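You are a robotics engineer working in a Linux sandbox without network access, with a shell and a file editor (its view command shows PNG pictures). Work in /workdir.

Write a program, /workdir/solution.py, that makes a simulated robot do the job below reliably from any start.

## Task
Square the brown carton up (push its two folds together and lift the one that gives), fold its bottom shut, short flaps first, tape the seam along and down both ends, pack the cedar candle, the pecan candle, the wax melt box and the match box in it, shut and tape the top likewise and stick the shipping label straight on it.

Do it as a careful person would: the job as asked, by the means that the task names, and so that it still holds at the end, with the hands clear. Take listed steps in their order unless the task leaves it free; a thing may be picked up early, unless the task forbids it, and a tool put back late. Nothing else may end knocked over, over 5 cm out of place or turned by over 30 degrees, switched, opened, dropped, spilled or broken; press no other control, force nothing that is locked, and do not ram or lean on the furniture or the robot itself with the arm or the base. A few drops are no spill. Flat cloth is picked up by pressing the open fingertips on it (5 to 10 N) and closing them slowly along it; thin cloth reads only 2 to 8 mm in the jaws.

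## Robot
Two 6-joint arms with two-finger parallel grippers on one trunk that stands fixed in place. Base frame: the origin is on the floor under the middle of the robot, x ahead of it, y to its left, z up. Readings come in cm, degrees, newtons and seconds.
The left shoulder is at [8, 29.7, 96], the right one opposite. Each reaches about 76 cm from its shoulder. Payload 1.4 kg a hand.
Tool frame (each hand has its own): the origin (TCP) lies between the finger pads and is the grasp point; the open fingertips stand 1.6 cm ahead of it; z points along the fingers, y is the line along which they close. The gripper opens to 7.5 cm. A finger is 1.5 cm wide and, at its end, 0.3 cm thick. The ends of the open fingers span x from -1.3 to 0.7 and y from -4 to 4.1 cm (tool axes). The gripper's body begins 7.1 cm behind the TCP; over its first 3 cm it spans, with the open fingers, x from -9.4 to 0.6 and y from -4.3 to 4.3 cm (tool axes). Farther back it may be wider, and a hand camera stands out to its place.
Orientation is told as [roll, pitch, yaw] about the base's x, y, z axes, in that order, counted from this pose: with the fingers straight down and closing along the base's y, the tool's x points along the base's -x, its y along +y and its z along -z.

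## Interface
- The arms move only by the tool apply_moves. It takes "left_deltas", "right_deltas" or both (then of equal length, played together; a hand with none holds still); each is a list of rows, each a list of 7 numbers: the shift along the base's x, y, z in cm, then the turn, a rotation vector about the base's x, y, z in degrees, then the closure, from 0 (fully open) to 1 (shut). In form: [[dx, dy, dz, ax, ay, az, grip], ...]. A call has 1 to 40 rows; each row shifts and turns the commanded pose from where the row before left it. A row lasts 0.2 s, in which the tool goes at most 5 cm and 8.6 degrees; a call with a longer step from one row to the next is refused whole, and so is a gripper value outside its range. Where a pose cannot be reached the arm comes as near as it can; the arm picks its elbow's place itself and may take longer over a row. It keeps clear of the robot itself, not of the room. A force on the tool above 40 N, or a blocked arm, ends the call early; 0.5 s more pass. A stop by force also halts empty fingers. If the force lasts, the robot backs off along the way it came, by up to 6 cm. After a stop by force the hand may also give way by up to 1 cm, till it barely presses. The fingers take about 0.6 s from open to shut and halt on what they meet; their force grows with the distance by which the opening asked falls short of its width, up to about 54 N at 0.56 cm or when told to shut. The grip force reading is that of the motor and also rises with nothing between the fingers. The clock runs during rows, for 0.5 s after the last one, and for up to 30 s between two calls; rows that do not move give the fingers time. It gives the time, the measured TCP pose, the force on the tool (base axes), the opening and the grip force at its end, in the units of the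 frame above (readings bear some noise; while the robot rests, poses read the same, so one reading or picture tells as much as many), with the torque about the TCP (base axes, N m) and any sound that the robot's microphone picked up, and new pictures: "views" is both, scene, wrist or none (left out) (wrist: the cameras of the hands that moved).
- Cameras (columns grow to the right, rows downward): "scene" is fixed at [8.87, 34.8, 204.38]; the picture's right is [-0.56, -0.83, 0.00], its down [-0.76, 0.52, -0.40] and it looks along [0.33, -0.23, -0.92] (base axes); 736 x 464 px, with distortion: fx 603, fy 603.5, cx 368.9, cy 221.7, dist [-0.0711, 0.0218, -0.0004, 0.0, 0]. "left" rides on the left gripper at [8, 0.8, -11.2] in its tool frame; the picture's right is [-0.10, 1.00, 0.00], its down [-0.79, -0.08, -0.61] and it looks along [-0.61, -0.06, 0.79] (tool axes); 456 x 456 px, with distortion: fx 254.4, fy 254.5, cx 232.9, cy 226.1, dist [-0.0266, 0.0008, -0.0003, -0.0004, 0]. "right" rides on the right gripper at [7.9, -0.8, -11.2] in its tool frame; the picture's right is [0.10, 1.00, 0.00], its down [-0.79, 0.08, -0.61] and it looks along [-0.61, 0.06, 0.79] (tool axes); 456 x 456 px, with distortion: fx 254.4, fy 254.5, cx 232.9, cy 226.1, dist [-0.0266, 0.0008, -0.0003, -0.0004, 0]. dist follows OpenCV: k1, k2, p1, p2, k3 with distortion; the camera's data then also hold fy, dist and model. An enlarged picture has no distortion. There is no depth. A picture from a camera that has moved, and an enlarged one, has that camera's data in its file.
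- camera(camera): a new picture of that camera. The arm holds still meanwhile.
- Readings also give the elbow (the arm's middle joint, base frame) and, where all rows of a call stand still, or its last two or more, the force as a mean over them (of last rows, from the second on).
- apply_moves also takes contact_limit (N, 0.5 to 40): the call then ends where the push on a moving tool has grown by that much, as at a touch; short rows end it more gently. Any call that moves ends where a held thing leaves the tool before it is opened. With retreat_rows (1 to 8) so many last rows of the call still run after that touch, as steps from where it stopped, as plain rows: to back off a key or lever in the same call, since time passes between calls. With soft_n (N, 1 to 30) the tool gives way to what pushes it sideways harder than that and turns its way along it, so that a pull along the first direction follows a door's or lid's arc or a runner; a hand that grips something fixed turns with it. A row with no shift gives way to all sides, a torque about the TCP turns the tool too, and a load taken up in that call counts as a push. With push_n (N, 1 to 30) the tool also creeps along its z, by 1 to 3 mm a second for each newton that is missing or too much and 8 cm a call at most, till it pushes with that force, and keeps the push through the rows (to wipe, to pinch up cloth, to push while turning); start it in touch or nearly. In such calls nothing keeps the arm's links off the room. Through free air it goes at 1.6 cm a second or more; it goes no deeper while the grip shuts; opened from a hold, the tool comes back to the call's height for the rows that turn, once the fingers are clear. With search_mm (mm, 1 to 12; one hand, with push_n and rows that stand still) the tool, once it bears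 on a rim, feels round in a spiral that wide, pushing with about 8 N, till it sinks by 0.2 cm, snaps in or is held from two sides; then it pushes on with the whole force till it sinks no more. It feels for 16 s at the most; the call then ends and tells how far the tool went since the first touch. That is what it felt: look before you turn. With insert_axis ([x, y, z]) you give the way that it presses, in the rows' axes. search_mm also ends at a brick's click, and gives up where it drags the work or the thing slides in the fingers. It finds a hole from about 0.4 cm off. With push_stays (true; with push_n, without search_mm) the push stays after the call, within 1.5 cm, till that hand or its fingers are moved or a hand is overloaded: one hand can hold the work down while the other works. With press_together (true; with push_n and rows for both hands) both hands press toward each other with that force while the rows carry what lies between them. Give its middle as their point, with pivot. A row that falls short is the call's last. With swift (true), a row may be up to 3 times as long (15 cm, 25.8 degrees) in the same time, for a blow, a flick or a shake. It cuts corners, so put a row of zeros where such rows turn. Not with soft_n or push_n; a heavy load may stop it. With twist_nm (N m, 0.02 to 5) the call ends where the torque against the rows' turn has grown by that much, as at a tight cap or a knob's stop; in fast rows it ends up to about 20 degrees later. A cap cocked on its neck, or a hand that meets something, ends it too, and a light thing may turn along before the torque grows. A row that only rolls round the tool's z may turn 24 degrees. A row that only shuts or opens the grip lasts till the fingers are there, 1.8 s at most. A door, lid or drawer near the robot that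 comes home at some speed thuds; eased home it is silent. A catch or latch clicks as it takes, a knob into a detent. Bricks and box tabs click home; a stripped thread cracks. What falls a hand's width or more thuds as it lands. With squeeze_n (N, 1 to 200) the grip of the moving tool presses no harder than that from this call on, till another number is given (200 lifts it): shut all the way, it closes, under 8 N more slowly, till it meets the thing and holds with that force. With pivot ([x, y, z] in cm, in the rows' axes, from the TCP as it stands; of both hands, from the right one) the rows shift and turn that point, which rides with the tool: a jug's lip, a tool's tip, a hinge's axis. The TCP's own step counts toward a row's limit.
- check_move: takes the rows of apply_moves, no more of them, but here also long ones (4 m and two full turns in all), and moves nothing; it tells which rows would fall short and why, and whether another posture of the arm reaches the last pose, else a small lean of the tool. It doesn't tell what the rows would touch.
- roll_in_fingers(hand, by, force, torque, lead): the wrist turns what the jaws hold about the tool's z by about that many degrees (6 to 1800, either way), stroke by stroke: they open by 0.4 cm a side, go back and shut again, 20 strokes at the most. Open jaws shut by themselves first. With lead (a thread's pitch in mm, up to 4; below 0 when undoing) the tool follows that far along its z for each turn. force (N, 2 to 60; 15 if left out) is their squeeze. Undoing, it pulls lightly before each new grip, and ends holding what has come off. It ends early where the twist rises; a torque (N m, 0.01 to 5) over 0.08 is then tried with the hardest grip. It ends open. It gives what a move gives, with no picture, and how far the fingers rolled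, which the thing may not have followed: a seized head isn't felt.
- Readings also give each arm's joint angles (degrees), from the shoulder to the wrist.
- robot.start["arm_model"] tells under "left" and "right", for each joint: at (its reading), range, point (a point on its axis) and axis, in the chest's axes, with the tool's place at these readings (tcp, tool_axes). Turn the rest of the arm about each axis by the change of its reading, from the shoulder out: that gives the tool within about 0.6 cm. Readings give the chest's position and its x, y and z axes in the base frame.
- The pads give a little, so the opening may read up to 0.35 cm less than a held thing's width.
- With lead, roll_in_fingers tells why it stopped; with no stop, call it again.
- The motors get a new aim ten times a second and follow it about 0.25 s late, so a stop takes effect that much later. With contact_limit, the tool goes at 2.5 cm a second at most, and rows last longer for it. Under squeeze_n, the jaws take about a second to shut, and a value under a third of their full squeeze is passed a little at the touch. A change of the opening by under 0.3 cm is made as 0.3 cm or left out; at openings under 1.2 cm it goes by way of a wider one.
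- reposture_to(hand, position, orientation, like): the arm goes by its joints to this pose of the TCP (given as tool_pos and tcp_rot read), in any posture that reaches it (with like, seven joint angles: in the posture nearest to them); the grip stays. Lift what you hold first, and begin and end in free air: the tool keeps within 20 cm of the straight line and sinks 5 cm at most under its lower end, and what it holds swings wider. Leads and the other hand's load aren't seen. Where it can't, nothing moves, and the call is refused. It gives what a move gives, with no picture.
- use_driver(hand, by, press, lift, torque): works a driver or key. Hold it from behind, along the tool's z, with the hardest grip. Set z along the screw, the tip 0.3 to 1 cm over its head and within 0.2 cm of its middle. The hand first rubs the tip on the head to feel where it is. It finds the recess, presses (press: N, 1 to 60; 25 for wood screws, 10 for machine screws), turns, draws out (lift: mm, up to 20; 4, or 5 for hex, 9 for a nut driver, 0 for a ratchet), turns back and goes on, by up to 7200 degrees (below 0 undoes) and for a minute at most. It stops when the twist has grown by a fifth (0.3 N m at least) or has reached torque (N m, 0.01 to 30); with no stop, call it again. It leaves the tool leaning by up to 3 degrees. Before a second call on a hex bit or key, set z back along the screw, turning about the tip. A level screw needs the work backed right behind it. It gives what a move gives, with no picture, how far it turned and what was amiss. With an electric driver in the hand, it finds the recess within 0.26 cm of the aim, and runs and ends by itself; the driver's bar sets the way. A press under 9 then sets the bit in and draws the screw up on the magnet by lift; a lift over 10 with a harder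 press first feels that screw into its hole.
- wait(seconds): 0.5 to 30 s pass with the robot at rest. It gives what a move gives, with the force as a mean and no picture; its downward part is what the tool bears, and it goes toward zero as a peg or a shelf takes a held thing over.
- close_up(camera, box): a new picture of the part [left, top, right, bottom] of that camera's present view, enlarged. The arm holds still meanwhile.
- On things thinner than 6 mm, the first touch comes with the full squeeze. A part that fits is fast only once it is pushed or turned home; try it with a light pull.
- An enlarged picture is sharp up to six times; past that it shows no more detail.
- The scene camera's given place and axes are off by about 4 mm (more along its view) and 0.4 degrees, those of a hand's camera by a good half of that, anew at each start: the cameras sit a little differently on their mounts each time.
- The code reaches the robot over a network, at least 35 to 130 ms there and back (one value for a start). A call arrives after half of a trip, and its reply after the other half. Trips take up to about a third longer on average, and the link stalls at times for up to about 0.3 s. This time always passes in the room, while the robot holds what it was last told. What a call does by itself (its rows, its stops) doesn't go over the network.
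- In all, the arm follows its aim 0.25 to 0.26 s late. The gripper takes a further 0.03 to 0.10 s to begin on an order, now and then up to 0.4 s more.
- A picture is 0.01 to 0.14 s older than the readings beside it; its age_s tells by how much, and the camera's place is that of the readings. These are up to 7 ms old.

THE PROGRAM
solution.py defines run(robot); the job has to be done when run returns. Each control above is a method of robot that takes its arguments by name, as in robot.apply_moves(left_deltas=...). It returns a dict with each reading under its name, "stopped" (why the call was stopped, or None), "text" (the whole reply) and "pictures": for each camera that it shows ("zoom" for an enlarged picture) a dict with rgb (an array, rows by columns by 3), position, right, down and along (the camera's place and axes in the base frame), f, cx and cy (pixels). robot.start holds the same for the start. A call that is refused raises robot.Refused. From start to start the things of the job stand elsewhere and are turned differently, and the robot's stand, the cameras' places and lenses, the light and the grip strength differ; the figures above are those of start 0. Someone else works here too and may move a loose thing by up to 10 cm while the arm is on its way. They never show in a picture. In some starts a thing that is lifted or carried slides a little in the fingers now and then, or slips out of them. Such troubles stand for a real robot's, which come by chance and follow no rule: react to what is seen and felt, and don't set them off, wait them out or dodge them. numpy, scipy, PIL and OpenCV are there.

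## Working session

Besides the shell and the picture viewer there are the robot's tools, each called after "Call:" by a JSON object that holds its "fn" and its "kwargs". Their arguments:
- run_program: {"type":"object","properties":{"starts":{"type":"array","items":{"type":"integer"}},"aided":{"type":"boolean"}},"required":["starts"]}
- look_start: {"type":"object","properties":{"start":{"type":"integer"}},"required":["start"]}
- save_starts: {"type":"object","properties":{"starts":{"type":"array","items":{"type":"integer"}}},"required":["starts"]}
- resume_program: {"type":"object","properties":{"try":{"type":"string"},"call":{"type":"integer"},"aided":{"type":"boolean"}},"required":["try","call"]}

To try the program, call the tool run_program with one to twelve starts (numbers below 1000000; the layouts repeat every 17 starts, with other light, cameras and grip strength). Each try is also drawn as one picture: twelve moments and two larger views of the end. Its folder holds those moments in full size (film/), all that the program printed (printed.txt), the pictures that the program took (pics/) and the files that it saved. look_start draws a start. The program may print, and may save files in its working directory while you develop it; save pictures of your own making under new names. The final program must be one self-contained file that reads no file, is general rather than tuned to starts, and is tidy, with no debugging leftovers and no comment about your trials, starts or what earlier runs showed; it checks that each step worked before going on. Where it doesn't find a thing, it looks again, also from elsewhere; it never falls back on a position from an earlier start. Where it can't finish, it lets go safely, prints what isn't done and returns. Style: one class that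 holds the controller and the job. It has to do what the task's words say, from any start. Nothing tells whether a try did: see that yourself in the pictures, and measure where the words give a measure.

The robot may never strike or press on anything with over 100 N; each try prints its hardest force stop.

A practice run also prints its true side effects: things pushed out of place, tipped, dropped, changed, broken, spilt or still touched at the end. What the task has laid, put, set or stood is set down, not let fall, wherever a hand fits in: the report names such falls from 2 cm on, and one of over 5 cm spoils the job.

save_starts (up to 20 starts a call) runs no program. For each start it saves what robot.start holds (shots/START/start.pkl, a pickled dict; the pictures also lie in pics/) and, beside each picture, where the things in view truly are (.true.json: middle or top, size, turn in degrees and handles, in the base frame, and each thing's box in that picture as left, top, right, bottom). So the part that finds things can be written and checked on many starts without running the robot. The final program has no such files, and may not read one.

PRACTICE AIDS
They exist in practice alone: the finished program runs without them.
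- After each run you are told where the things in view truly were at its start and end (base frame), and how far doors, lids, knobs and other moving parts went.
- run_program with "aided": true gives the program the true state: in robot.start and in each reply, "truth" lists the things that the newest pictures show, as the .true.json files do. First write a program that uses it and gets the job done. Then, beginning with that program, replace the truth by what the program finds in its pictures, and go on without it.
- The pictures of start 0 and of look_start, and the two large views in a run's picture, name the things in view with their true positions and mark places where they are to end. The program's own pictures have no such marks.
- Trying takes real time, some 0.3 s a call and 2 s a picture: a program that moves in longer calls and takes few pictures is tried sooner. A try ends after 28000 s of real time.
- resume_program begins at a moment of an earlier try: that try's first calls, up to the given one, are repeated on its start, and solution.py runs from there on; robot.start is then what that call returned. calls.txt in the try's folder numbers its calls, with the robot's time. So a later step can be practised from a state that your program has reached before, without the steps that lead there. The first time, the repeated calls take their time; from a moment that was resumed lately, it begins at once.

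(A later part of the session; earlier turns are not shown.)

```bash
cd /workdir && cat src/p1_ctl.py src/p2_see.py
```

```text
class Packer:
    """The controller of the two arms, and the job."""

    def __init__(self, robot):
        self.robot = robot
        self.reply = robot.start
        self.errors = {hand: 0 * ARM_ERRORS for hand in SIDE}
        self.scene, self.scene_fix = robot.start['pictures']['scene'], np.eye(4)
        self.aim = {hand: self.read(hand) for hand in SIDE}
        self.sent = dict(self.aim)
        self.lenses = {hand: moved_picture(robot.start['pictures'][hand], inverse(self.read(hand))) for hand in SIDE}
        self.weight = {hand: (0., np.zeros(3)) for hand in SIDE}
        self.closure = {hand: 1. if self.reply[hand + '_finger_force'] > 3 else 1 - self.gap(hand) / 7.5
                        for hand in SIDE}
        self.load = {hand: np.zeros((0, 4)) for hand in SIDE}
        self.world = {'robot': (pose((4.5, 0, 87.8)), vec(12.5, 42.5, 2.5)),
                      'mast': (pose((-4, 0, 150)), vec(7, 7, 62)),
                      'table': (pose((70, 0, TABLE - 20)), vec(50, 120, 20))}
        self.carton, self.folds, self.angle = None, {}, FLAT
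        self.items, self.gun, self.label = {}, None, None
        self.random = np.random.default_rng(0)

    # ---- readings

    def call(self, name, **arguments):
        reply = getattr(self.robot, name)(**arguments)
        if 'left_tool_pos' in reply:
            self.reply = reply
        return reply

    def read(self, hand):
        turn = Rotation.from_euler('xyz', self.reply[hand + '_tcp_rot'], degrees=True).as_matrix()
        return pose(self.reply[hand + '_tool_pos'], turn @ DOWN)

    def measured(self, hand):
        return true_pose(hand, self.read(hand), self.errors[hand])

    def joints(self, hand, M, give=0.):
        errors = self.errors[hand]
        return solve_joints(hand, M)[0], solve_joints(hand, inverse(base_error(hand, errors)) @ M, errors[:6], give)[1]

    def lag(self, hand, point=FINGERTIP):
        """How far this point of the tool has come to rest short of its aim."""
        return apply(self.aim[hand], point) - apply(self.measured(hand), point)

    def tip(self, hand):
        return apply(self.measured(hand), FINGERTIP)

    def gap(self, hand):
        return self.reply[hand + '_finger_gap']

    def force(self, hand):
        return np.array(self.reply[hand + '_wrist_force'], float)

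    def place_carton(self, K, folds=None, angle=None):
        """Notes the carton's pose, and such of its flaps' angles and its walls' angle as have changed."""
        self.carton, self.folds, self.angle = K, {**self.folds, **(folds or {})}, angle or self.angle
        self.world.update(carton_plates(K, self.folds, self.angle))

    # ---- moving

    def bearing(self, hand, M):
        """The command that brings the hand to M, given the arm's errors and the weight of what it holds."""
        weight, centre = self.weight[hand]
        return read_pose(hand, loaded(hand, M, weight * Z, apply(M, centre)) if weight else M, self.errors[hand])

    def follow(self, paths, gaps=None, step=2.5, turn=6., hold=1, **options):
        """Takes the hands through their waypoints in step with each other. False if the robot stopped short."""
        for hand, gap in (gaps or {}).items():
            self.closure[hand] = float(np.clip(1 - gap / 7.5, 0, 1))
        paths = {hand: [self.aim[hand], *paths.get(hand, [self.aim[hand]])] for hand in {**paths, **(gaps or {})}}
        rows = in_step(paths, step, turn)
        self.aim.update({hand: poses[-1] for hand, poses in rows.items()})
        rows = {hand: [self.sent[hand]] + [self.bearing(hand, M) for M in poses[1:]] for hand, poses in rows.items()}
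        rows = in_step(rows, min(1.5 * step, 4.9), min(1.5 * turn, 8.5))
        rows = {hand: poses + poses[-1:] * hold for hand, poses in rows.items()}
        for first in range(0, max(map(len, rows.values())) - 1, 40):
            part = {hand: poses[first:first + 41] for hand, poses in rows.items()}
            deltas = {hand + '_deltas': [np.r_[B[:3, 3] - A[:3, 3], rotvec(B[:3, :3] @ A[:3, :3].T),
                                               self.closure[hand]].tolist() for A, B in zip(poses, poses[1:])]
                      for hand, poses in part.items()}
            reply = self.call('apply_moves', **deltas, **options)
            if reply['stopped'] or any('out of reach' in key for key in reply):
                for hand in part:
                    self.aim[hand], self.sent[hand] = self.measured(hand), self.read(hand)
                return False
            self.sent.update({hand: poses[-1] for hand, poses in part.items()})
        return True

    def move(self, hand, *poses, gap=None, **options):
        return self.follow({hand: poses or [self.aim[hand]]}, None if gap is None else {hand: gap}, **options)

    def balls(self, hand, q, gap=None):
        gap = self.gap(hand) if gap is None else gap
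        return arm_balls(hand, q, np.vstack([hand_balls(hand, gap), self.load[hand]]))

    def clearances(self, hand, q, gap=None, skip=()):
        """For each of these joint angles: how near the arm comes to each known thing, and to the other arm."""
        balls = self.balls(hand, q, gap)
        near = [box_gap(balls, box) for name, box in self.world.items() if not name.startswith(tuple(skip))]
        if 'arm' not in skip:
            other = OTHER[hand]
            near.append(arm_gap(balls, self.balls(other, solve_joints(other, self.aim[other])[0])))
        return np.stack(near, -1)

    def clear_of(self, points, skip=('table', 'carton')):
        """How near these points, or balls, come to the other things."""
        balls = np.c_[points, 0 * points[:, 0]][:, :4]
        return min(box_gap(balls, box) for name, box in self.world.items() if not name.startswith(skip))

    def room(self, hand, poses, gap=None, skip=('arm',)):
        """The least room along a path in cm, where four degrees from a joint's limit count as one."""
        q, margin = self.joints(hand, densified(poses))
        leap = np.abs(np.diff(q, axis=0)).max(initial=0)
        return min(margin.min() / 4, (60 - leap) / 4, self.clearances(hand, q, gap, skip).min())

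    def rooms(self, hand, paths, gap, skip=(), touched=None, give=0):
        """For many paths of equal length: the least room along each, and the arm's balls at each of their poses.

        Touched lists a box for each pose, which only the fingers may meet. Give: degrees that the wrist needs to press.
        """
        q, margin = self.joints(hand, np.asarray(paths), give)
        balls = self.balls(hand, q, gap)
        room = np.minimum(margin.min(1), 70 - np.abs(np.diff(q, axis=1)).max((1, 2), initial=0)) / 4
        live = room > -2
        for name, box in self.world.items():
            if not name.startswith(tuple(skip)):
                room[live] = np.minimum(room[live], box_gap(balls[live], box).min(1, initial=9))
        for k, box in enumerate(touched or ()):
            room[live] = np.minimum(room[live], .8 + box_gap(balls[live, k, TIP_BALLS:], box))
        return room, balls

    def way_out(self, hand, M, gap, skip=()):
        """The pose in free air to which a short straight way leads from M, away from all that is near."""
        ways = np.array([*(unit(vec(*v)) for v in itertools.product((-1, 0, 1), (-1, 0, 1), (0, 1)) if any(v)), -M[:3, 2]])
        lengths = np.array([0, .7, 1.5, 2.5, 4, 6, 8.5])
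        poses = np.array([[shifted(M, way * length) for length in lengths] for way in ways])
        q, margin = self.joints(hand, poses)
        near = np.minimum(self.clearances(hand, q, gap, skip), FREE_AIR)
        loss = (np.minimum(near[:, :1], 1.5) - near).clip(0).max(-1) + (min(3, margin[0, 0]) - margin).clip(0)
        score = near.min(-1) - 3 * np.maximum.accumulate(loss, axis=1) - .06 * lengths
        return poses[np.unravel_index(score.argmax(), score.shape)]

    def plan(self, hand, first, last, gap, skip):
        """Tool poses that lead from the first to the last clear of everything, by way of random waypoints if need be."""
        start, end = solve_joints(hand, np.array([first, last]))[0]
        ends = self.clearances(hand, np.array([start, end]), gap, skip)
        weight = vec(3, 3, 2, 1.3, 1.3, .8)
        for wanted, spread, count in ((3, 0, 0), (3, 15, 1), (3, 30, 1), (2.5, 25, 2), (1.5, 35, 2), (1, 40, 3)):
            middles = np.linspace(start, end, count + 2)[1:-1]
            vias = middles + self.random.normal(size=(120 if count else 1, count, 6)) * spread * 1.5 / weight
            routes = [np.vstack([start, np.clip(via, JOINT_LOW + 8, JOINT_HIGH - 8), end]) for via in vias]
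            for route in sorted(routes, key=lambda r: np.linalg.norm(np.diff(r, axis=0) * weight, axis=1).sum()):
                q = np.vstack([np.linspace(a, b, 2 + int(np.linalg.norm((b - a) * weight) / 6))[1:]
                               for a, b in zip(route, route[1:])])
                gone = np.linalg.norm((q[:, None] - (start, end)) * weight, axis=-1)
                least = np.minimum(wanted, (ends - .3 + .02 * gone[..., None]).min(1))
                if all((self.clearances(hand, q[part], gap, skip) >= least[part]).all()
                       for part in (slice(2, None, 5), slice(None))):
                    return list(arm_frames(hand, q)[0])
        raise RuntimeError(f'no free way for the {hand} hand')

    def travel(self, hand, goal, gap=None, skip=()):
        """Takes the hand out into free air, through it, and in to the goal."""
        if self.joints(hand, goal)[1] < 0:
            raise RuntimeError(f'the {hand} hand cannot reach its next place')
        widest = max(self.gap(hand), gap or 0)
        for _ in range(3):
            first, last = self.way_out(hand, self.aim[hand], self.gap(hand), skip), self.way_out(hand, goal, widest, skip)
            way, kept = self.plan(hand, first, last, widest, skip), [first]
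            for here, after in zip(way, way[1:]):
                if steps_between(kept[-1], after, 4, 8) > 1:
                    kept.append(here)
            if ((np.allclose(first, self.aim[hand]) or self.move(hand, first, step=1.5, hold=0))
                    and self.move(hand, *kept[1:], last, gap=gap, step=4, turn=8)
                    and (np.allclose(last, goal) or self.move(hand, goal, step=1.5))):
                return
        raise RuntimeError(f'the {hand} hand is held up on its way')

    def park(self, hand, target=None):
        """Takes the hand out of the other one's way, to where the arm hides little of the target from the scene camera."""
        target = vec(45, 0, TABLE + 5) if target is None else target
        places = [(swing, out, z) for swing in (20, 40, 60, 80, 100) for out, z in ((22, 101), (30, 104))]
        poses = np.array([pose(arm_base(hand) * (1, 1, 0) + rot(Z, SIDE[hand] * swing) @ (out, 0, z), leaning(SIDE[hand] * swing, 20))
                          for swing, out, z in places])
        points = grid(pose(target), np.linspace(-15, 15, 7), np.linspace(-20, 20, 9))
        hides = [hidden(self.scene['position'], points, balls + (0, 0, 0, 1)).mean()
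                 for balls in self.balls(hand, solve_joints(hand, poses)[0])]
        goal = poses[np.argmin(np.array(hides) + np.linspace(0, .06, len(poses)))]
        if np.linalg.norm(self.aim[hand][:3, 3] - goal[:3, 3]) > 2:
            self.travel(hand, goal)

    # ---- looking

    def placed(self, camera, picture):
        """The picture with its camera where it truly is, and with the balls that cover the robot."""
        fix = self.scene_fix if camera == 'scene' else camera_error(camera, self.read(camera), self.errors[camera])
        balls = np.vstack([self.balls(hand, solve_joints(hand, self.measured(hand))[0]) for hand in SIDE])
        return {**moved_picture(picture, fix), 'balls': balls}

    def picture(self, camera, points=None):
        """A new picture; with points, enlarged to the part round them."""
        if points is None:
            return self.placed(camera, self.call('camera', camera=camera)['pictures'][camera])
        whole = self.placed(camera, self.scene if camera == 'scene' else self.lens(camera))
        pixels, size = project(whole, points), np.array(whole['rgb'].shape[1::-1]) - 1
        low, high = pixels.min(0).clip(0, size - 80), pixels.max(0).clip(80, size)
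        box = [int(value) for value in (*low, *np.maximum(high, low + 80))]
        return self.placed(camera, self.call('close_up', camera=camera, box=box)['pictures']['zoom'])

    def lens(self, hand):
        """A picture's data for this hand's camera at the pose that it reads now."""
        return moved_picture(self.lenses[hand], self.read(hand))

    def lookouts(self, hand, target, distance, steep=.65):
        """Poses with room from which the hand's camera has the target in the free part of its picture."""
        turns = self.random.uniform((-50, -65, -110), (50, 5, 110), (400, 3))
        R = Rotation.from_euler('XY', turns[:, :2], degrees=True).as_matrix() @ DOWN @ [spun(a)[:3, :3] for a in turns[:, 2]]
        poses = np.array([pose(target - r @ (CAMERA + distance * SIGHT), r) for r in R if r[2] @ SIGHT < -steep])
        q, margin = self.joints(hand, poses)
        free = (margin > 10) & (self.clearances(hand, q).min(-1) > FREE_AIR)
        return poses[free], q[free]

    def look_over(self, hand, target, distance=30):
        """Takes the hand to where it looks steeply down on the target."""
        for farther in (0, 6, 12):
            poses, q = self.lookouts(hand, target, distance + farther)
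            if len(poses):
                way = np.abs(q - solve_joints(hand, self.aim[hand])[0]).max(1)
                return self.travel(hand, poses[np.argmin(poses[:, 2, :3] @ SIGHT + way / 600)])
        raise RuntimeError(f'the {hand} hand has no room to look')

    def look_at_carton(self, flaps=(), doubt=1.5, hands=(), bent=1.):
        """Fits the carton's place, its walls' angle and these flaps' angles to new pictures. Gives how well they fit.

        Doubt: by how many cm it may have moved. Bent: by how many degrees its walls may have.
        """
        K, folds = self.carton, self.folds
        points = plate_points(carton_plates(K, folds, self.angle))
        pictures = [self.picture('scene', box_corners(pose(points.mean(0)), np.ptp(points, axis=0) / 2 + 2 + doubt))]
        if shown(pictures[0], points).mean() < .7:
            hands = [hand for hand in SIDE if shown(self.placed(hand, self.lens(hand)), points).mean() > .25]
        pictures += [self.picture(hand) for hand in hands]

        def state(p):
            changed = {**folds, **dict(zip(flaps, p[4:]))}
            upright = 0 if abs(K[2, 2]) > .7 else WIDTH / 2 * (sin(p[3]) - sin(self.angle))
            return pose((p[0], p[1], upright), np.eye(3)) @ turned(K, K[:3, 3], Z, p[2]), changed, p[3]

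        guess = vec(0, 0, 0, self.angle, *(folds.get(flap, 0) for flap in flaps))
        spread = vec(1.5, 1.5, 5, bent, *[12] * len(flaps))
        views = [(picture, card_likeness(picture, points[None])) for picture in pictures]
        guesses = [guess, np.r_[likeliest_shift(views, points, doubt), guess[3:]]]
        p, quality = max((fit_boxes(views, lambda p: list(carton_plates(*state(p)).values()), start, spread, (4, 2, .8), self.random)
                          for start in guesses), key=lambda fit: fit[1])
        self.place_carton(*state(p))
        self.seen_(quality, len(views))
        return quality

    def carton_moved(self, **options):
        """Looks at the carton again, farther round if need be. True if it is not where it was."""
        before = self.carton
        if self.look_at_carton(**options) < GOOD_FIT:
            self.carton = before
            self.look_at_carton(**{**options, 'doubt': 12})
        return np.linalg.norm(apply(self.carton, np.diag((10, 7, 7))) - apply(before, np.diag((10, 7, 7))), axis=1).max() > 1.2

    def find_carton(self):
        """Finds the flat carton in the scene camera's picture, or else in those of the hands."""
        for camera in ('scene', *SIDE):
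            if camera in SIDE:
                self.look_over(camera, vec(42, 0, TABLE), 48)
            flat, score = flat_carton(self.picture(camera))
            if score > .45:
                self.place_carton(lying(flat, FLAT))
                if self.look_at_carton(hands=[camera] * (camera in SIDE), bent=.2) > .4:
                    return
            if camera in SIDE:
                self.park(camera)
        raise RuntimeError('the flat carton is not to be seen')

    def sight_of_carton(self, camera):
        """What a new picture shows of the carton: the hand's reading, the picture as read, and points on edges in it."""
        plates = carton_plates(self.carton, None, FLAT)
        points, boxes = plate_points(plates), list(plates.values())
        picture = self.picture(camera, box_corners(pose(points.mean(0)), np.ptp(points, axis=0) / 2 + 3) if camera == 'scene' else None)
        pivot = picture['position'] if camera == 'scene' else self.measured(camera)[:3, 3]
        build = lambda p: [(inverse(nudge(p, pivot)) @ M, half) for M, half in boxes]
        spread = (.5, .5, .5, .5, .5, .5) if camera == 'scene' else (1, 1, 1, 3.5, 3.5, 3.5)
        p, quality = fit_boxes([(picture, card_likeness(picture, points[None]))], build, np.zeros(6), spread, (6, 2.5, 1, .5), self.random, .7)
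        numbers, local, normals, _ = visible_edges(picture, build(p), .7)
        if quality < .45 or len(numbers) < 60:
            return None
        return (camera, camera in SIDE and self.read(camera), picture, on_boxes(boxes, numbers, local),
                project(picture, on_boxes(build(p), numbers, local)), normals)

    def calibrate(self):
        """Looks at the flat carton from several postures, and works out the arms' errors and the cameras'."""
        K = self.carton
        sights = [self.sight_of_carton('scene')]
        for hand in SIDE:
            poses, q = map(np.concatenate, zip(*(self.lookouts(hand, apply(K, (along * SIDE[hand], 0, 0)), distance)
                                                 for along, distance in ((7, 30), (0, 36), (7, 38)))))
            if len(poses) < 6:
                raise RuntimeError(f'the {hand} hand has no room to look at the carton')
            q = q / (15, 15, 20, 25, 35, 70)
            chosen = [np.linalg.norm(q - np.median(q, axis=0), axis=1).argmin()]
            while len(chosen) < 6:
                chosen.append(np.linalg.norm(q[:, None] - q[chosen], axis=-1).min(1).argmax())
            for k in sorted(chosen, key=lambda k: q[k, 5]):
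                self.travel(hand, poses[k], gap=0)
                sights.append(self.sight_of_carton(hand))
            self.park(hand, K[:3, 3])
        sights = [sight for sight in sights if sight]
        p, misfits = solve_errors(sights, K[:3, 3])
        self.log_('calibration', p * 10, misfits)
        if min(sum(sight[0] == hand and misfit < 3.5 for sight, misfit in zip(sights, misfits)) for hand in SIDE) < 3:
            return False
        self.scene_fix = nudge(p[3:9], self.scene['position'])
        for hand, errors in zip(SIDE, p[9:].reshape(2, -1)):
            self.errors[hand], self.aim[hand] = errors, true_pose(hand, self.aim[hand], errors)
        self.place_carton(nudge(vec(p[0], p[1], 0, 0, 0, p[2]), K[:3, 3]) @ K)
        self.overviews = [moved_picture(picture, camera_error(camera, read, self.errors[camera]))
                          for camera, read, picture, *_ in sights if camera in SIDE]
        return True

    def find_bench(self):
        """Finds the table's near edge and the board that leans at its back."""
        xs, ys = np.arange(10, 90, .5), self.carton[1, 3] + np.arange(-35, 35, .5)
        points = grid(np.eye(4), xs, ys, TABLE)
        pictures = [self.picture('scene'), *self.overviews]
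        visible = np.array([shown(picture, points) for picture in pictures])
        red, blue, light = np.moveaxis([seen_at(picture, tint(picture), points) for picture in pictures], -1, 0)
        share = lambda found: (found & visible).sum(0) / np.maximum(visible.sum(0), 1)
        brown, white = share(red - blue > .28), share((red - blue < .28) & (light > 4.8))
        ahead = xs > self.carton[0, 3]
        rise = lambda profile: np.convolve(profile, np.repeat([1, -1], 5), 'same')
        self.edge = xs[np.where(ahead | (xs < 13), -9, rise((brown > .75).mean(1))).argmax()]
        foot = np.where(ahead & (xs < 86), rise((white > .5).mean(1)), -9).argmax()
        across = ys[cv2.blur(white[foot + 1:foot + 4].mean(0)[None], (5, 1))[0] > .5]
        if len(across) < 20:
            across = ys
        self.world['table'] = (pose((self.edge + 50, 0, TABLE - 20)), vec(50, 120, 20))
        self.world['board'] = (pose((xs[foot], (across[0] + across[-1]) / 2, TABLE), rot(Y, 35)) @ pose((0, 0, 16)),
                               vec(.3, np.ptp(across) / 2, 16))
        self.bench = vec((self.edge + xs[foot]) / 2, self.carton[1, 3], TABLE)

    def spot(self, picture, colour, shape, near, radius):
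        """The place near a point at which the picture shows this shape in this colour, or None."""
        found = [(misfit + .01 * far, M) for misfit, M in sightings(picture, colour, shape)
                 if misfit < .16 and (far := np.linalg.norm(M[:2, 3] - near[:2])) < radius]
        return min(found, key=lambda sight: sight[0])[1] if found else None

    def see_items(self, picture, names=tuple(ITEMS)):
        """Notes where the picture shows these things. Gives the names of those that it shows."""
        seen = []
        for name in names:
            colour, shape, size = ITEMS[name]
            near = self.items[name][:3, 3] if name in self.items else vec(self.bench[0], self.carton[1, 3] + 30, TRAY)
            M = self.spot(picture, colour, shape, near, 14 if name in self.items else 30)
            if M is not None:
                self.items[name] = shifted(M, (TRAY + size[2] / 2) * Z)
                self.world['item ' + name] = (self.items[name], size / 2)
                seen.append(name)
        return seen

    def see_gun(self, picture):
        """Notes where the picture shows the gun lying. False if it does not show it."""
        height = TABLE + GUN_HEIGHT
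        hubs, handles = ([(misfit, M[:3, 3]) for misfit, M in sightings(picture, 'red', shape) if misfit < .25]
                         for shape in (disc(HUB_RADIUS, 0, 0, height + HUB[2]), block(13, 2.2, height - 1.1, height + 1.1)))
        span = (HUB - HANDLE) * (1, 1, 0)
        pairs = [(a + b + off, hub, handle) for a, hub in hubs for b, handle in handles
                 if (off := abs(np.linalg.norm(hub - handle) - np.linalg.norm(span))) < 1.2]
        if pairs:
            _, hub, handle = min(pairs, key=lambda pair: pair[0])
            self.place_gun(pose((hub + handle) / 2 + height * Z) @ spun(heading(hub - handle) - heading(span))
                           @ pose(-(HUB + HANDLE) / 2 * (1, 1, 0)))
        return bool(pairs)

    def see_label(self, picture):
        """Notes where the picture shows the label on its feeder. False if it does not show it."""
        near = vec(self.bench[0], self.carton[1, 3] - 28, 0) if self.label is None else self.label[:3, 3]
        M = self.spot(picture, 'white', block(LABEL_LENGTH, LABEL_WIDTH, LABEL_HEIGHT, LABEL_HEIGHT), near, 25)
        if M is not None:
            self.label = pose(M[:3, 3] + LABEL_HEIGHT * Z) @ spun(wrap(heading(M[:, 0]), 180))
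            self.world['feeder'] = (self.label @ pose((1.4, 0, -3.75)), vec(7.2, 6, 3.75))
        return M is not None

    def see_cloth(self, picture):
        """Notes the heap of cloth beside the gun as something to keep clear of."""
        points = grid(np.eye(4), np.arange(15, 75.), np.arange(20, 100.), TABLE + 2)
        heap = points[(seen_at(picture, colour_masks(picture, 'teal')[2].astype(np.uint8), points) > 0) & shown(picture, points)]
        if len(heap) > 30:
            low, high = np.quantile(heap, (.01, .99), axis=0) + vec((0, 0, -2), (0, 8, 5))
            self.world['cloth'] = (pose((low + high) / 2), (high - low) / 2)

    def seek(self, hand, see, places, what, distance=32):
        """Looks from above each of the places in turn till the thing is seen."""
        for place in places:
            self.look_over(hand, place, distance)
            if see(self.picture(hand)):
                return
        raise RuntimeError(f'the {what} is not to be seen')

    def survey(self):
        """Finds the carton, calibrates the arms on it, and finds the other things."""
        self.world['unknown'] = (pose((70, 0, TABLE)), vec(50, 120, 8))
        for hand in SIDE:
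            self.park(hand)
        for _ in range(3):
            self.find_carton()
            self.world['board'] = (pose((self.carton[0, 3] + REACH + 3, 0, TABLE), rot(Y, 35)) @ pose((0, 0, 16)), vec(.3, 40, 16))
            if self.calibrate():
                break
        else:
            raise RuntimeError('the hand cameras do not agree on the carton')
        self.find_bench()
        whole = self.picture('scene')
        for see in (self.see_items, self.see_gun, self.see_label):
            see(whole)
        beside = lambda *steps: [self.bench + (x, y, 3) for y in steps for x in (0, -6)]
        known = lambda M: [] if M is None else [M[:3, 3]]
        self.seek('right', self.see_label, known(self.label) + beside(-28, -36), 'label', 28)
        self.park('right', self.bench)
        self.seek('left', lambda picture: self.see_cloth(picture) or self.see_gun(picture), known(self.gun) + beside(50, 58, 42), 'tape gun', 42)
        self.gun_home = self.gun
        middle = [np.mean([M[:3, 3] for M in self.items.values()], 0)] * 2 if self.items else []
        self.seek('left', lambda picture: self.see_items(picture) and len(self.items) == len(ITEMS), middle + beside(30, 38), 'goods')
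        middle = np.mean([M[:2, 3] for M in self.items.values()], 0)
        self.world['tray'] = (pose((*middle, TABLE + .6), self.items['wax melt box'][:3, :3]), vec(9.5, 8.5, .6))
        del self.world['unknown']
```

```bash
cd /workdir && cat src/p3_open.py src/p4_turn.py src/p5_fold.py src/p6_gun.py
```

```text
    # ---- squaring the carton up

    def best(self, options, score, what):
        """The option with the highest score, which is its room in cm."""
        room, choice = max(((score(option), k) for k, option in enumerate(options)))
        self.log_(what, options[choice], room)
        if room < -1.5:
            raise RuntimeError(f'no room to {what}')
        return options[choice]

    def fold_pose(self, hand, flat, angle, along, outward, standoff=0., lean=None):
        """The pose of a shut hand at its fold of the carton, whose short walls stand at this angle."""
        if hand == 'left':
            point = (along, LENGTH / 2 + .7 + standoff, np.interp(angle, [80, 95], [0, .5]))
            usual = -np.clip(angle - 66, 27, 50)
        else:
            out, down = np.interp(angle, [0, 90, 125], [0, .6, 1.2]), np.interp(angle, [0, 20, 90], [0, .4, .8])
            point = (along, -LENGTH / 2 - WIDTH * cos(angle) - standoff - out, WIDTH * sin(angle) - down)
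            usual = np.interp(angle, [15, 80], [0, -12])
        return tip_pose(apply(flat, point), leaning(heading(flat[:, 0]), outward, usual if lean is None else lean))

    def opening_place(self, flat):
        """Where the carton has room to be bent over, near where it lies."""
        def room(frame):
            clear = min(self.clear_of(plate_points(carton_plates(lying(frame, a), angle=a))) for a in (70, OVERBEND))
            hands = [self.room(hand, [self.fold_pose(hand, frame, angle, 0, 26 - 4 * SIDE[hand]) for angle in (90, 125)], 0,
                               ('arm', 'table', 'carton')) for hand in SIDE]
            return min(2.5, clear, *hands) - .03 * np.linalg.norm(frame[:2, 3] - (middle, 0))
        middle = np.clip(44, self.edge + 11, self.bench[0] + 3)
        frames = [pose((middle + x, self.bench[1] + y, TABLE), rot(Z, yaw)) for x in (-3, 0, 3)
                  for y in (-5, -2, 1, 4) for yaw in (0, heading(flat[:, 0]) / 2)]
        return self.best(frames, room, 'open the carton')

    def fold_stances(self, flat):
        """Where along the folds the hands meet them, how far the carton is first pushed left, and how the hands lean."""
        def stances(option):
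            along, shift = option

            def room(hand, outward):
                entry = self.fold_pose(hand, flat, 0, along, outward, ENTRY_GAP, ENTRY_LEAN[hand])
                path = [shifted(entry, 6 * Z), entry, self.fold_pose(hand, flat, 0, along, outward, SIDE[hand] * shift)]
                return min(2.5, self.room(hand, path, 0, ('arm', 'table', 'carton'))) - .01 * abs(outward - 12)
            return {hand: max((room(hand, outward), outward) for outward in (0, 10, 20, 30)) for hand in SIDE}

        along, shift = self.best(list(itertools.product((-2.5, 0, 2.5), (.5, 1.5, 2.5))), lambda option: min(
            stances(option).values())[0] - .1 * abs(option[0]) - .2 * option[1], 'reach the folds')
        return along, shift, {hand: stance[1] for hand, stance in stances((along, shift)).items()}

    def meet_folds(self):
        """Feels for the table beside each fold with the shut fingers, and pushes the carton against the left ones."""
        entry = lambda hand: self.fold_pose(hand, flat, 0, along, outward[hand], ENTRY_GAP, ENTRY_LEAN[hand])
        for _ in range(3):
            flat = lying_frame(self.carton, self.angle)
            along, shift, outward = self.fold_stances(flat)
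            for hand in SIDE:
                self.travel(hand, shifted(entry(hand), 7 * Z), gap=0)
            if not self.carton_moved(hands=SIDE, bent=.2):
                break
        flat = lying_frame(self.carton, self.angle)
        across = flat[:3, 1]
        self.follow({hand: [shifted(entry(hand), 3 * Z)] for hand in SIDE}, step=1.5)
        places = {hand: shifted(entry(hand), self.lag(hand) * (1, 1, 0)) for hand in SIDE}
        self.follow({hand: [shifted(M, 3 * Z), shifted(M, -1.2 * Z)] for hand, M in places.items()}, step=1.2, hold=2)
        floor = {hand: self.tip(hand)[2] - TABLE for hand in SIDE}
        stand = lambda hand: shifted(self.fold_pose(hand, flat, 0, along, outward[hand]), floor[hand] * Z)
        flat = shifted(flat, across * shift)
        if shift > .5:
            self.move('left', shifted(self.aim['left'], 2 * Z), shifted(stand('left'), .8 * Z), step=1)
        for push in (4, 9):
            self.follow({'left': [loaded('left', stand('left'), -(push - 4) * across - 8 * Z)],
                         'right': [loaded('right', stand('right'), push * across - 3 * Z)]}, step=.7, hold=2)
        self.note_('met', list(floor.values()), self.span())
        return flat, along, floor, outward

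    def span(self):
        return np.linalg.norm(self.tip('left') - self.tip('right'))

    def raise_walls(self):
        """Pushes the folds together, lifts the right one, and takes the walls past upright."""
        flat, along, floor, outward = self.meet_folds()
        goal = self.opening_place(flat)

        def pushing(angle, push, slid=0., lift=0., drag=0.):
            frame = blend(flat, goal, slid)
            leans = {'left': np.interp(slid, [0, 1], [outward['left'], 22]),
                     'right': np.interp(angle, [15, 75], [outward['right'], 30])}
            left, right = (shifted(self.fold_pose(hand, frame, angle, along, leans[hand]), floor[hand] * Z) for hand in SIDE)
            force = push * unit(apply(left, FINGERTIP) - apply(right, FINGERTIP))
            extra = drag * unit(goal[:3, 3] - flat[:3, 3]) - np.interp(angle, [75, 90], [6, 0]) * Z
            return loaded('left', left, extra - force * (1, 1, 0)), loaded('right', shifted(right, lift * Z), force)

        def run(*states, **options):
            self.follow(dict(zip(SIDE, zip(*states))), **options)

        if self.gripped(LENGTH + WIDTH + .5, 1.3):
            run(pushing(0, 8), pushing(0, 8, lift=2.2), pushing(0, 30, lift=2.2), step=.8, turn=2, hold=3)
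            run(pushing(14, 19), pushing(30, 14), step=.7, turn=2)
            self.note_('30', self.span())
        if not self.gripped(34.3, 1.2) or self.tip('right')[2] < TABLE + 4:
            run(pushing(10, 3), step=1)
            self.follow({hand: [shifted(M, SIDE[hand] * 1.5 * flat[:3, 1] + rise * Z) for rise in (1, 8)]
                         for hand in SIDE for M in [self.measured(hand)]})
            return
        run(*(pushing(angle, push) for angle, push in ((45, 10), (60, 7.5), (75, 6), (85, 5), (95, 4.5))), step=1, turn=3)
        run(pushing(95, 4.5, .05, drag=2), pushing(95, 4.5, 1, drag=2), step=1, turn=3)
        run(pushing(110, 4.5, 1), pushing(124, 4.5, 1), step=1, turn=3, hold=3)
        self.note_('124')
        run(pushing(110, 2, 1), pushing(95, 1, 1), pushing(80, 0, 1), step=1.5, turn=3)
        across = goal[:3, 1]
        self.follow({'left': [shifted(self.aim['left'], 3 * across), shifted(self.aim['left'], 7 * across + 9 * Z)],
                     'right': [shifted(self.aim['right'], -6 * across), shifted(self.aim['right'], 6 * Z - 7 * across)]})
        self.place_carton(lying(goal, 80), angle=80)

    def gripped(self, span, slack):
        """Whether the two hands' fingertips are so far apart."""
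        return abs(self.span() - span) < slack

    def bend_over(self, farthest):
        """Presses on top of the lying carton and takes it over to the farthest angle."""
        angle, flat = self.angle, lying_frame(self.carton, self.angle)
        way, across = np.sign(farthest - angle), flat[:3, 1]

        def on_top(at, press, push=0., lift=0.):
            point = apply(flat, (0, 4 - LENGTH / 2 - WIDTH * cos(at), WIDTH * sin(at) + 2 * CARD + lift))
            return loaded('right', tip_pose(point, leaning(heading(flat[:, 0]), 22, 0)), way * push * across - press * Z)

        self.travel('right', on_top(angle, 0, lift=4), gap=2)
        self.move('right', on_top(angle, 4, 1), step=1)
        self.move('right', *(on_top(at, np.interp(past, [-15, 0, 30, 60], [6, 9, 8, 6]), np.interp(past, [-15, 10, 40], [2.5, 3, 0]))
                             for at in np.linspace(angle, farthest, 8)[1:] for past in [way * (at - 90)]), step=1, hold=3)
        self.note_('bent')
        self.move('right', *(on_top(90 + part * (farthest - 90), 3 * part) for part in (.75, .5, .25, .1)),
                  on_top(90, 0, lift=4), step=1)
        self.place_carton(lying(flat, 88), angle=88)

    def square_up(self):
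        """Opens the flat carton, and bends it so far over that it springs back square."""
        for _ in range(4):
            self.raise_walls()
            self.look_at_carton(doubt=4, bent=10)
            if self.angle > 50:
                break
        else:
            raise RuntimeError('the carton does not open')
        farthest = 124
        for _ in range(4):
            if abs(self.angle - 90) < 2.5:
                return
            farthest = min(farthest + 1.5 * (90 - self.angle), 155) if self.angle < 90 else 72 - 1.5 * (self.angle - 90)
            self.bend_over(farthest)
            self.look_at_carton(doubt=3, bent=6)
        if abs(self.angle - 90) > 6:
            raise RuntimeError('the carton does not stay square')

    # ---- turning the carton

    def pinch_pose(self, hand, K, grip, lean, swing, standoff=0.):
        """The pose of a shut hand whose fingertips meet a short wall at the grip (y, z in the carton's frame)."""
        side = SIDE[hand]
        R = rot(Z, heading(K[:3, 0]) - 90) @ rot(Y, -swing) @ rot(X, -side * lean) @ DOWN
        return tip_pose(apply(K, (side * (LENGTH / 2 + CARD + .2 + standoff), *grip)), R)

    def carry(self, K, goal, grip, folds=None, lift=1.):
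        """Takes the carton between two fingertips, on which it turns till the grip is uppermost, and sets it down."""
        way = carry_path(K, goal, plate_corners(carton_plates(np.eye(4), folds)), lift)
        turn = rotvec(goal[:3, :3] @ K[:3, :3].T) @ K[:3, 0]
        self.place_carton(K, folds)

        def poses(hand, style):
            lean, first, last = style
            return [self.pinch_pose(hand, at, grip, lean, swing) for at, swing in zip(way, np.linspace(first, last, len(way)))]

        def score(hand, style):
            path = poses(hand, style)
            ends = [self.pinch_pose(hand, at, grip, style[0], swing, 3) for at, swing in ((K, style[1]), (goal, style[2]))]
            helps = (style[1] - style[2]) * np.sign(turn) * (abs(turn) > 30)
            return (min(2.5, self.room(hand, [ends[0], *path[::2], path[-1], ends[1]], 0, ('arm', 'carton')))
                    + .005 * helps - .02 * abs(style[0] - 40))

        styles = list(itertools.product((32, 40, 50), (0, 15, 30, 45, 60), (0, 15, 30, 45)))
        style = {hand: self.best(styles, lambda s: score(hand, s), 'hold the carton') for hand in SIDE}
        off = lambda at, end, standoff: {hand: [self.pinch_pose(hand, at, grip, style[hand][0], style[hand][end], standoff)]
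                                         for hand in SIDE}
        for hand, (M,) in off(K, 1, 3).items():
            self.travel(hand, M, gap=0)
        self.follow(off(K, 1, .8), step=1)
        lags = {hand: self.lag(hand) - K[:3, 0] * (self.lag(hand) @ K[:3, 0]) for hand in SIDE}
        paths = {hand: [loaded(hand, shifted(M, lags[hand]), -SIDE[hand] * PINCH * at[:3, 0])
                        for at, M in zip(way, poses(hand, style[hand]))] for hand in SIDE}
        self.follow({hand: [shifted(M, lags[hand]), paths[hand][0]] for hand, (M,) in off(K, 1, 0).items()}, step=.8, hold=2)
        self.note_('held')
        for part in (slice(1, 5), slice(5, 10), slice(10, 11)):
            self.follow({hand: path[part] for hand, path in paths.items()}, step=1, turn=3, hold=2)
            self.note_(part.stop)
        self.follow({hand: [shifted(path[-1], -.4 * Z)] for hand, path in paths.items()}, step=.5, hold=2)
        self.note_('down')
        self.follow(off(goal, 2, 3.5), step=.8)
        self.place_carton(goal, folds)
        self.note_('off')

    # ---- folding the flaps

    def folding_styles(self, K, end, wall, angles):
        """For each hand: how much room it has to take this flap through these angles, and in which style."""
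        half = WALLS[wall] / 2 - 2
        styles = np.array(list(itertools.product(np.linspace(-half, half, 7), (*range(-60, 61, 10), *range(120, 241, 10)),
                                                 (0, 5, 10), (5, 12, 20), (-20, 0, 20))))
        paths = np.stack([palm_pose(K, end, wall, styles, angle) for angle in (angles[0], *angles)], 1)
        paths[:, 0, 2, 3] += 3
        touched = [carton_plates(K, {(wall, end): angle})[f'carton {wall} {end}'] for angle in (angles[0], *angles)]
        cost = np.abs(styles - (0, 0, 3, 8, 0)) @ (.02, 0, .03, .02, .01) + .6 * sin(styles[:, 1]) ** 2
        scores = {hand: np.minimum(self.rooms(hand, paths, 0, [f'carton {wall} {end}'], touched, 6)[0], 1.2) - cost
                  for hand in SIDE}
        return {hand: (score.max(), styles[score.argmax()]) for hand, score in scores.items()}

    def fold(self, K, end, wall, start=0, hands=tuple(SIDE)):
        """Lays the fingers flat on a flap's edge and strokes it over, pressing so that the carton stays in place."""
        angles = np.linspace(start, 84, 5)
        found = self.folding_styles(K, end, wall, angles)
        hand = max(hands, key=lambda hand: found[hand][0])
        room, style = found[hand]
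        self.log_(hand, style, room)
        if room < -2:
            raise RuntimeError(f'no room to fold the {wall} flap')
        palm = lambda angle: palm_pose(K, end, wall, style, angle)
        inward = (K @ flap_frame(wall, end))[:3, 1]
        self.travel(hand, shifted(palm(start), 3 * Z), gap=0)
        self.move(hand, shifted(palm(start), 1.3 * Z), step=1)
        offset = self.lag(hand) * (.7, .7, 0)
        for angle in angles:
            push = WALLS[wall] / LENGTH * np.interp(angle, [0, 20, 60], [11, 13, 10])
            slant = np.interp(angle, [0, 20, 45, 85], [5, 15, 15, 0])
            at = shifted(palm(angle), offset)
            self.move(hand, loaded(hand, at, push * (inward * sin(slant) - Z * cos(slant)), apply(at, PALM)), step=.6, turn=3)
            self.note_(int(angle))
        self.move(hand, palm(70), palm(55), shifted(palm(40), 2 * Z), step=1.2)
        self.note_('off')

    def creasing_pose(self, K, end, wall, style, depth, middle):
        """The pose of a hand astride a wall. Style: the place along the wall, the lean along it, the roll."""
        along, lean, roll = style
        hinge = K @ flap_frame(wall, end)
        return hinge @ tip_pose(vec(along, middle, -depth), rot(Y, lean) @ DOWN @ rot(Z, roll))

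    def crease(self, K, end, wall, gap, hold=3):
        """Pinches a half-folded flap against the inside of its wall, so that it springs back no farther than level."""
        styles = list(itertools.product(np.arange(-4, 5), np.arange(-35, 36, 5), (0, 180)))
        stages = (-7, 1.6), (-3, 1.6), (CREASE_DEPTH, 1.6), (CREASE_DEPTH, .4)
        paths = [[self.creasing_pose(K, end, wall, style, *stage) for stage in stages] for style in styles]
        skip = ('carton left', 'carton right')
        scores = {hand: np.minimum(self.rooms(hand, paths, 4, skip)[0], 2) - np.abs(styles) @ (.03, .01, 0) for hand in SIDE}
        hand = max(SIDE, key=lambda hand: scores[hand].max() + .3 * SIDE[hand] * np.sign(paths[0][0][1, 3] - K[1, 3]))
        above, near, down, pinched = paths[scores[hand].argmax()]
        self.log_(hand, styles[scores[hand].argmax()], scores[hand].max())
        self.travel(hand, above, gap=6)
        self.move(hand, near, step=1.5)
        lag = self.lag(hand)
        self.move(hand, loaded(hand, shifted(down, lag), -5 * Z), step=.8)
        self.note_('astride')
        for _ in range(3):
            if self.move(hand, loaded(hand, shifted(pinched, lag), -5 * Z), gap=gap, step=.3, hold=hold, squeeze_n=25):
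                break
        self.note_('pinched')
        self.move(hand, shifted(down, lag), gap=6, step=.4)
        self.move(hand, above, step=1.5)
        self.note_('creased')

    # ---- handling the tape gun

    def place_gun(self, H):
        self.gun = H
        self.world['gun head'] = (H @ pose((8.5, 1.7, 0)), vec(9.3, 6.3, GUN_HEIGHT))
        self.world['gun handle'] = (H @ pose((-6.5, 0, 0)), vec(6.5, 1.3, 1.5))

    def take_gun(self, grip):
        self.travel('left', backed(self.gun @ grip, 9), gap=4.5)
        self.place_gun(self.look_at_gun())
        at = self.gun @ grip
        self.move('left', backed(at, 4), step=1.5)
        self.move('left', shifted(at, self.lag('left')), step=1.5)
        self.move('left', gap=0, hold=3, squeeze_n=200)
        if not 1.6 < self.gap('left') < 3 and not self.dry:
            raise RuntimeError('the gun is not in the hand')
        del self.world['gun head'], self.world['gun handle']
        self.grip = grip
        self.weight['left'] = (GUN_WEIGHT, apply(inverse(grip), GUN_CENTRE))
        self.load['left'] = moved_balls(inverse(grip), GUN_BALLS)
        self.move('left', shifted(at, 7 * Z), step=1.2)

    def lay_gun(self, H):
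        at = H @ self.grip
        self.travel('left', shifted(at, 7 * Z))
        self.move('left', shifted(at, 2 * Z), step=1.5)
        at = shifted(at, self.lag('left') * (1, 1, 0))
        self.move('left', at, step=.7)
        self.weight['left'] = (0., np.zeros(3))
        self.move('left', at, step=.7)
        self.move('left', gap=4.5, hold=3)
        self.load['left'] = np.zeros((0, 4))
        self.move('left', backed(at, 9))
        self.place_gun(H)

    def gun_rest(self):
        """A place near the table's edge where the gun lies so that either grip reaches it."""
        def room(H):
            balls = moved_balls(H, GUN_BALLS)
            clear = min(box_gap(balls, box) for name, box in self.world.items() if not name.startswith(('table', 'gun')))
            hands = [self.room('left', [backed(H @ grip, 9), H @ grip, shifted(H @ grip, 7 * Z)], 4.5, ('arm', 'gun', 'table'))
                     for grip in (CARRY_GRIP, WORK_GRIP)]
            return min(2, clear, *hands) + .02 * H[0, 3]
        y = self.gun[1, 3]
        return self.best([pose((self.edge + x, y + aside, TABLE + GUN_HEIGHT), rot(Z, yaw)) for x in (2, 4, 7, 10)
                          for aside in (0, 2, 4, 6, 8) for yaw in (-15, -22, -29, -36, -43)], room, 'lay the gun down')
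```

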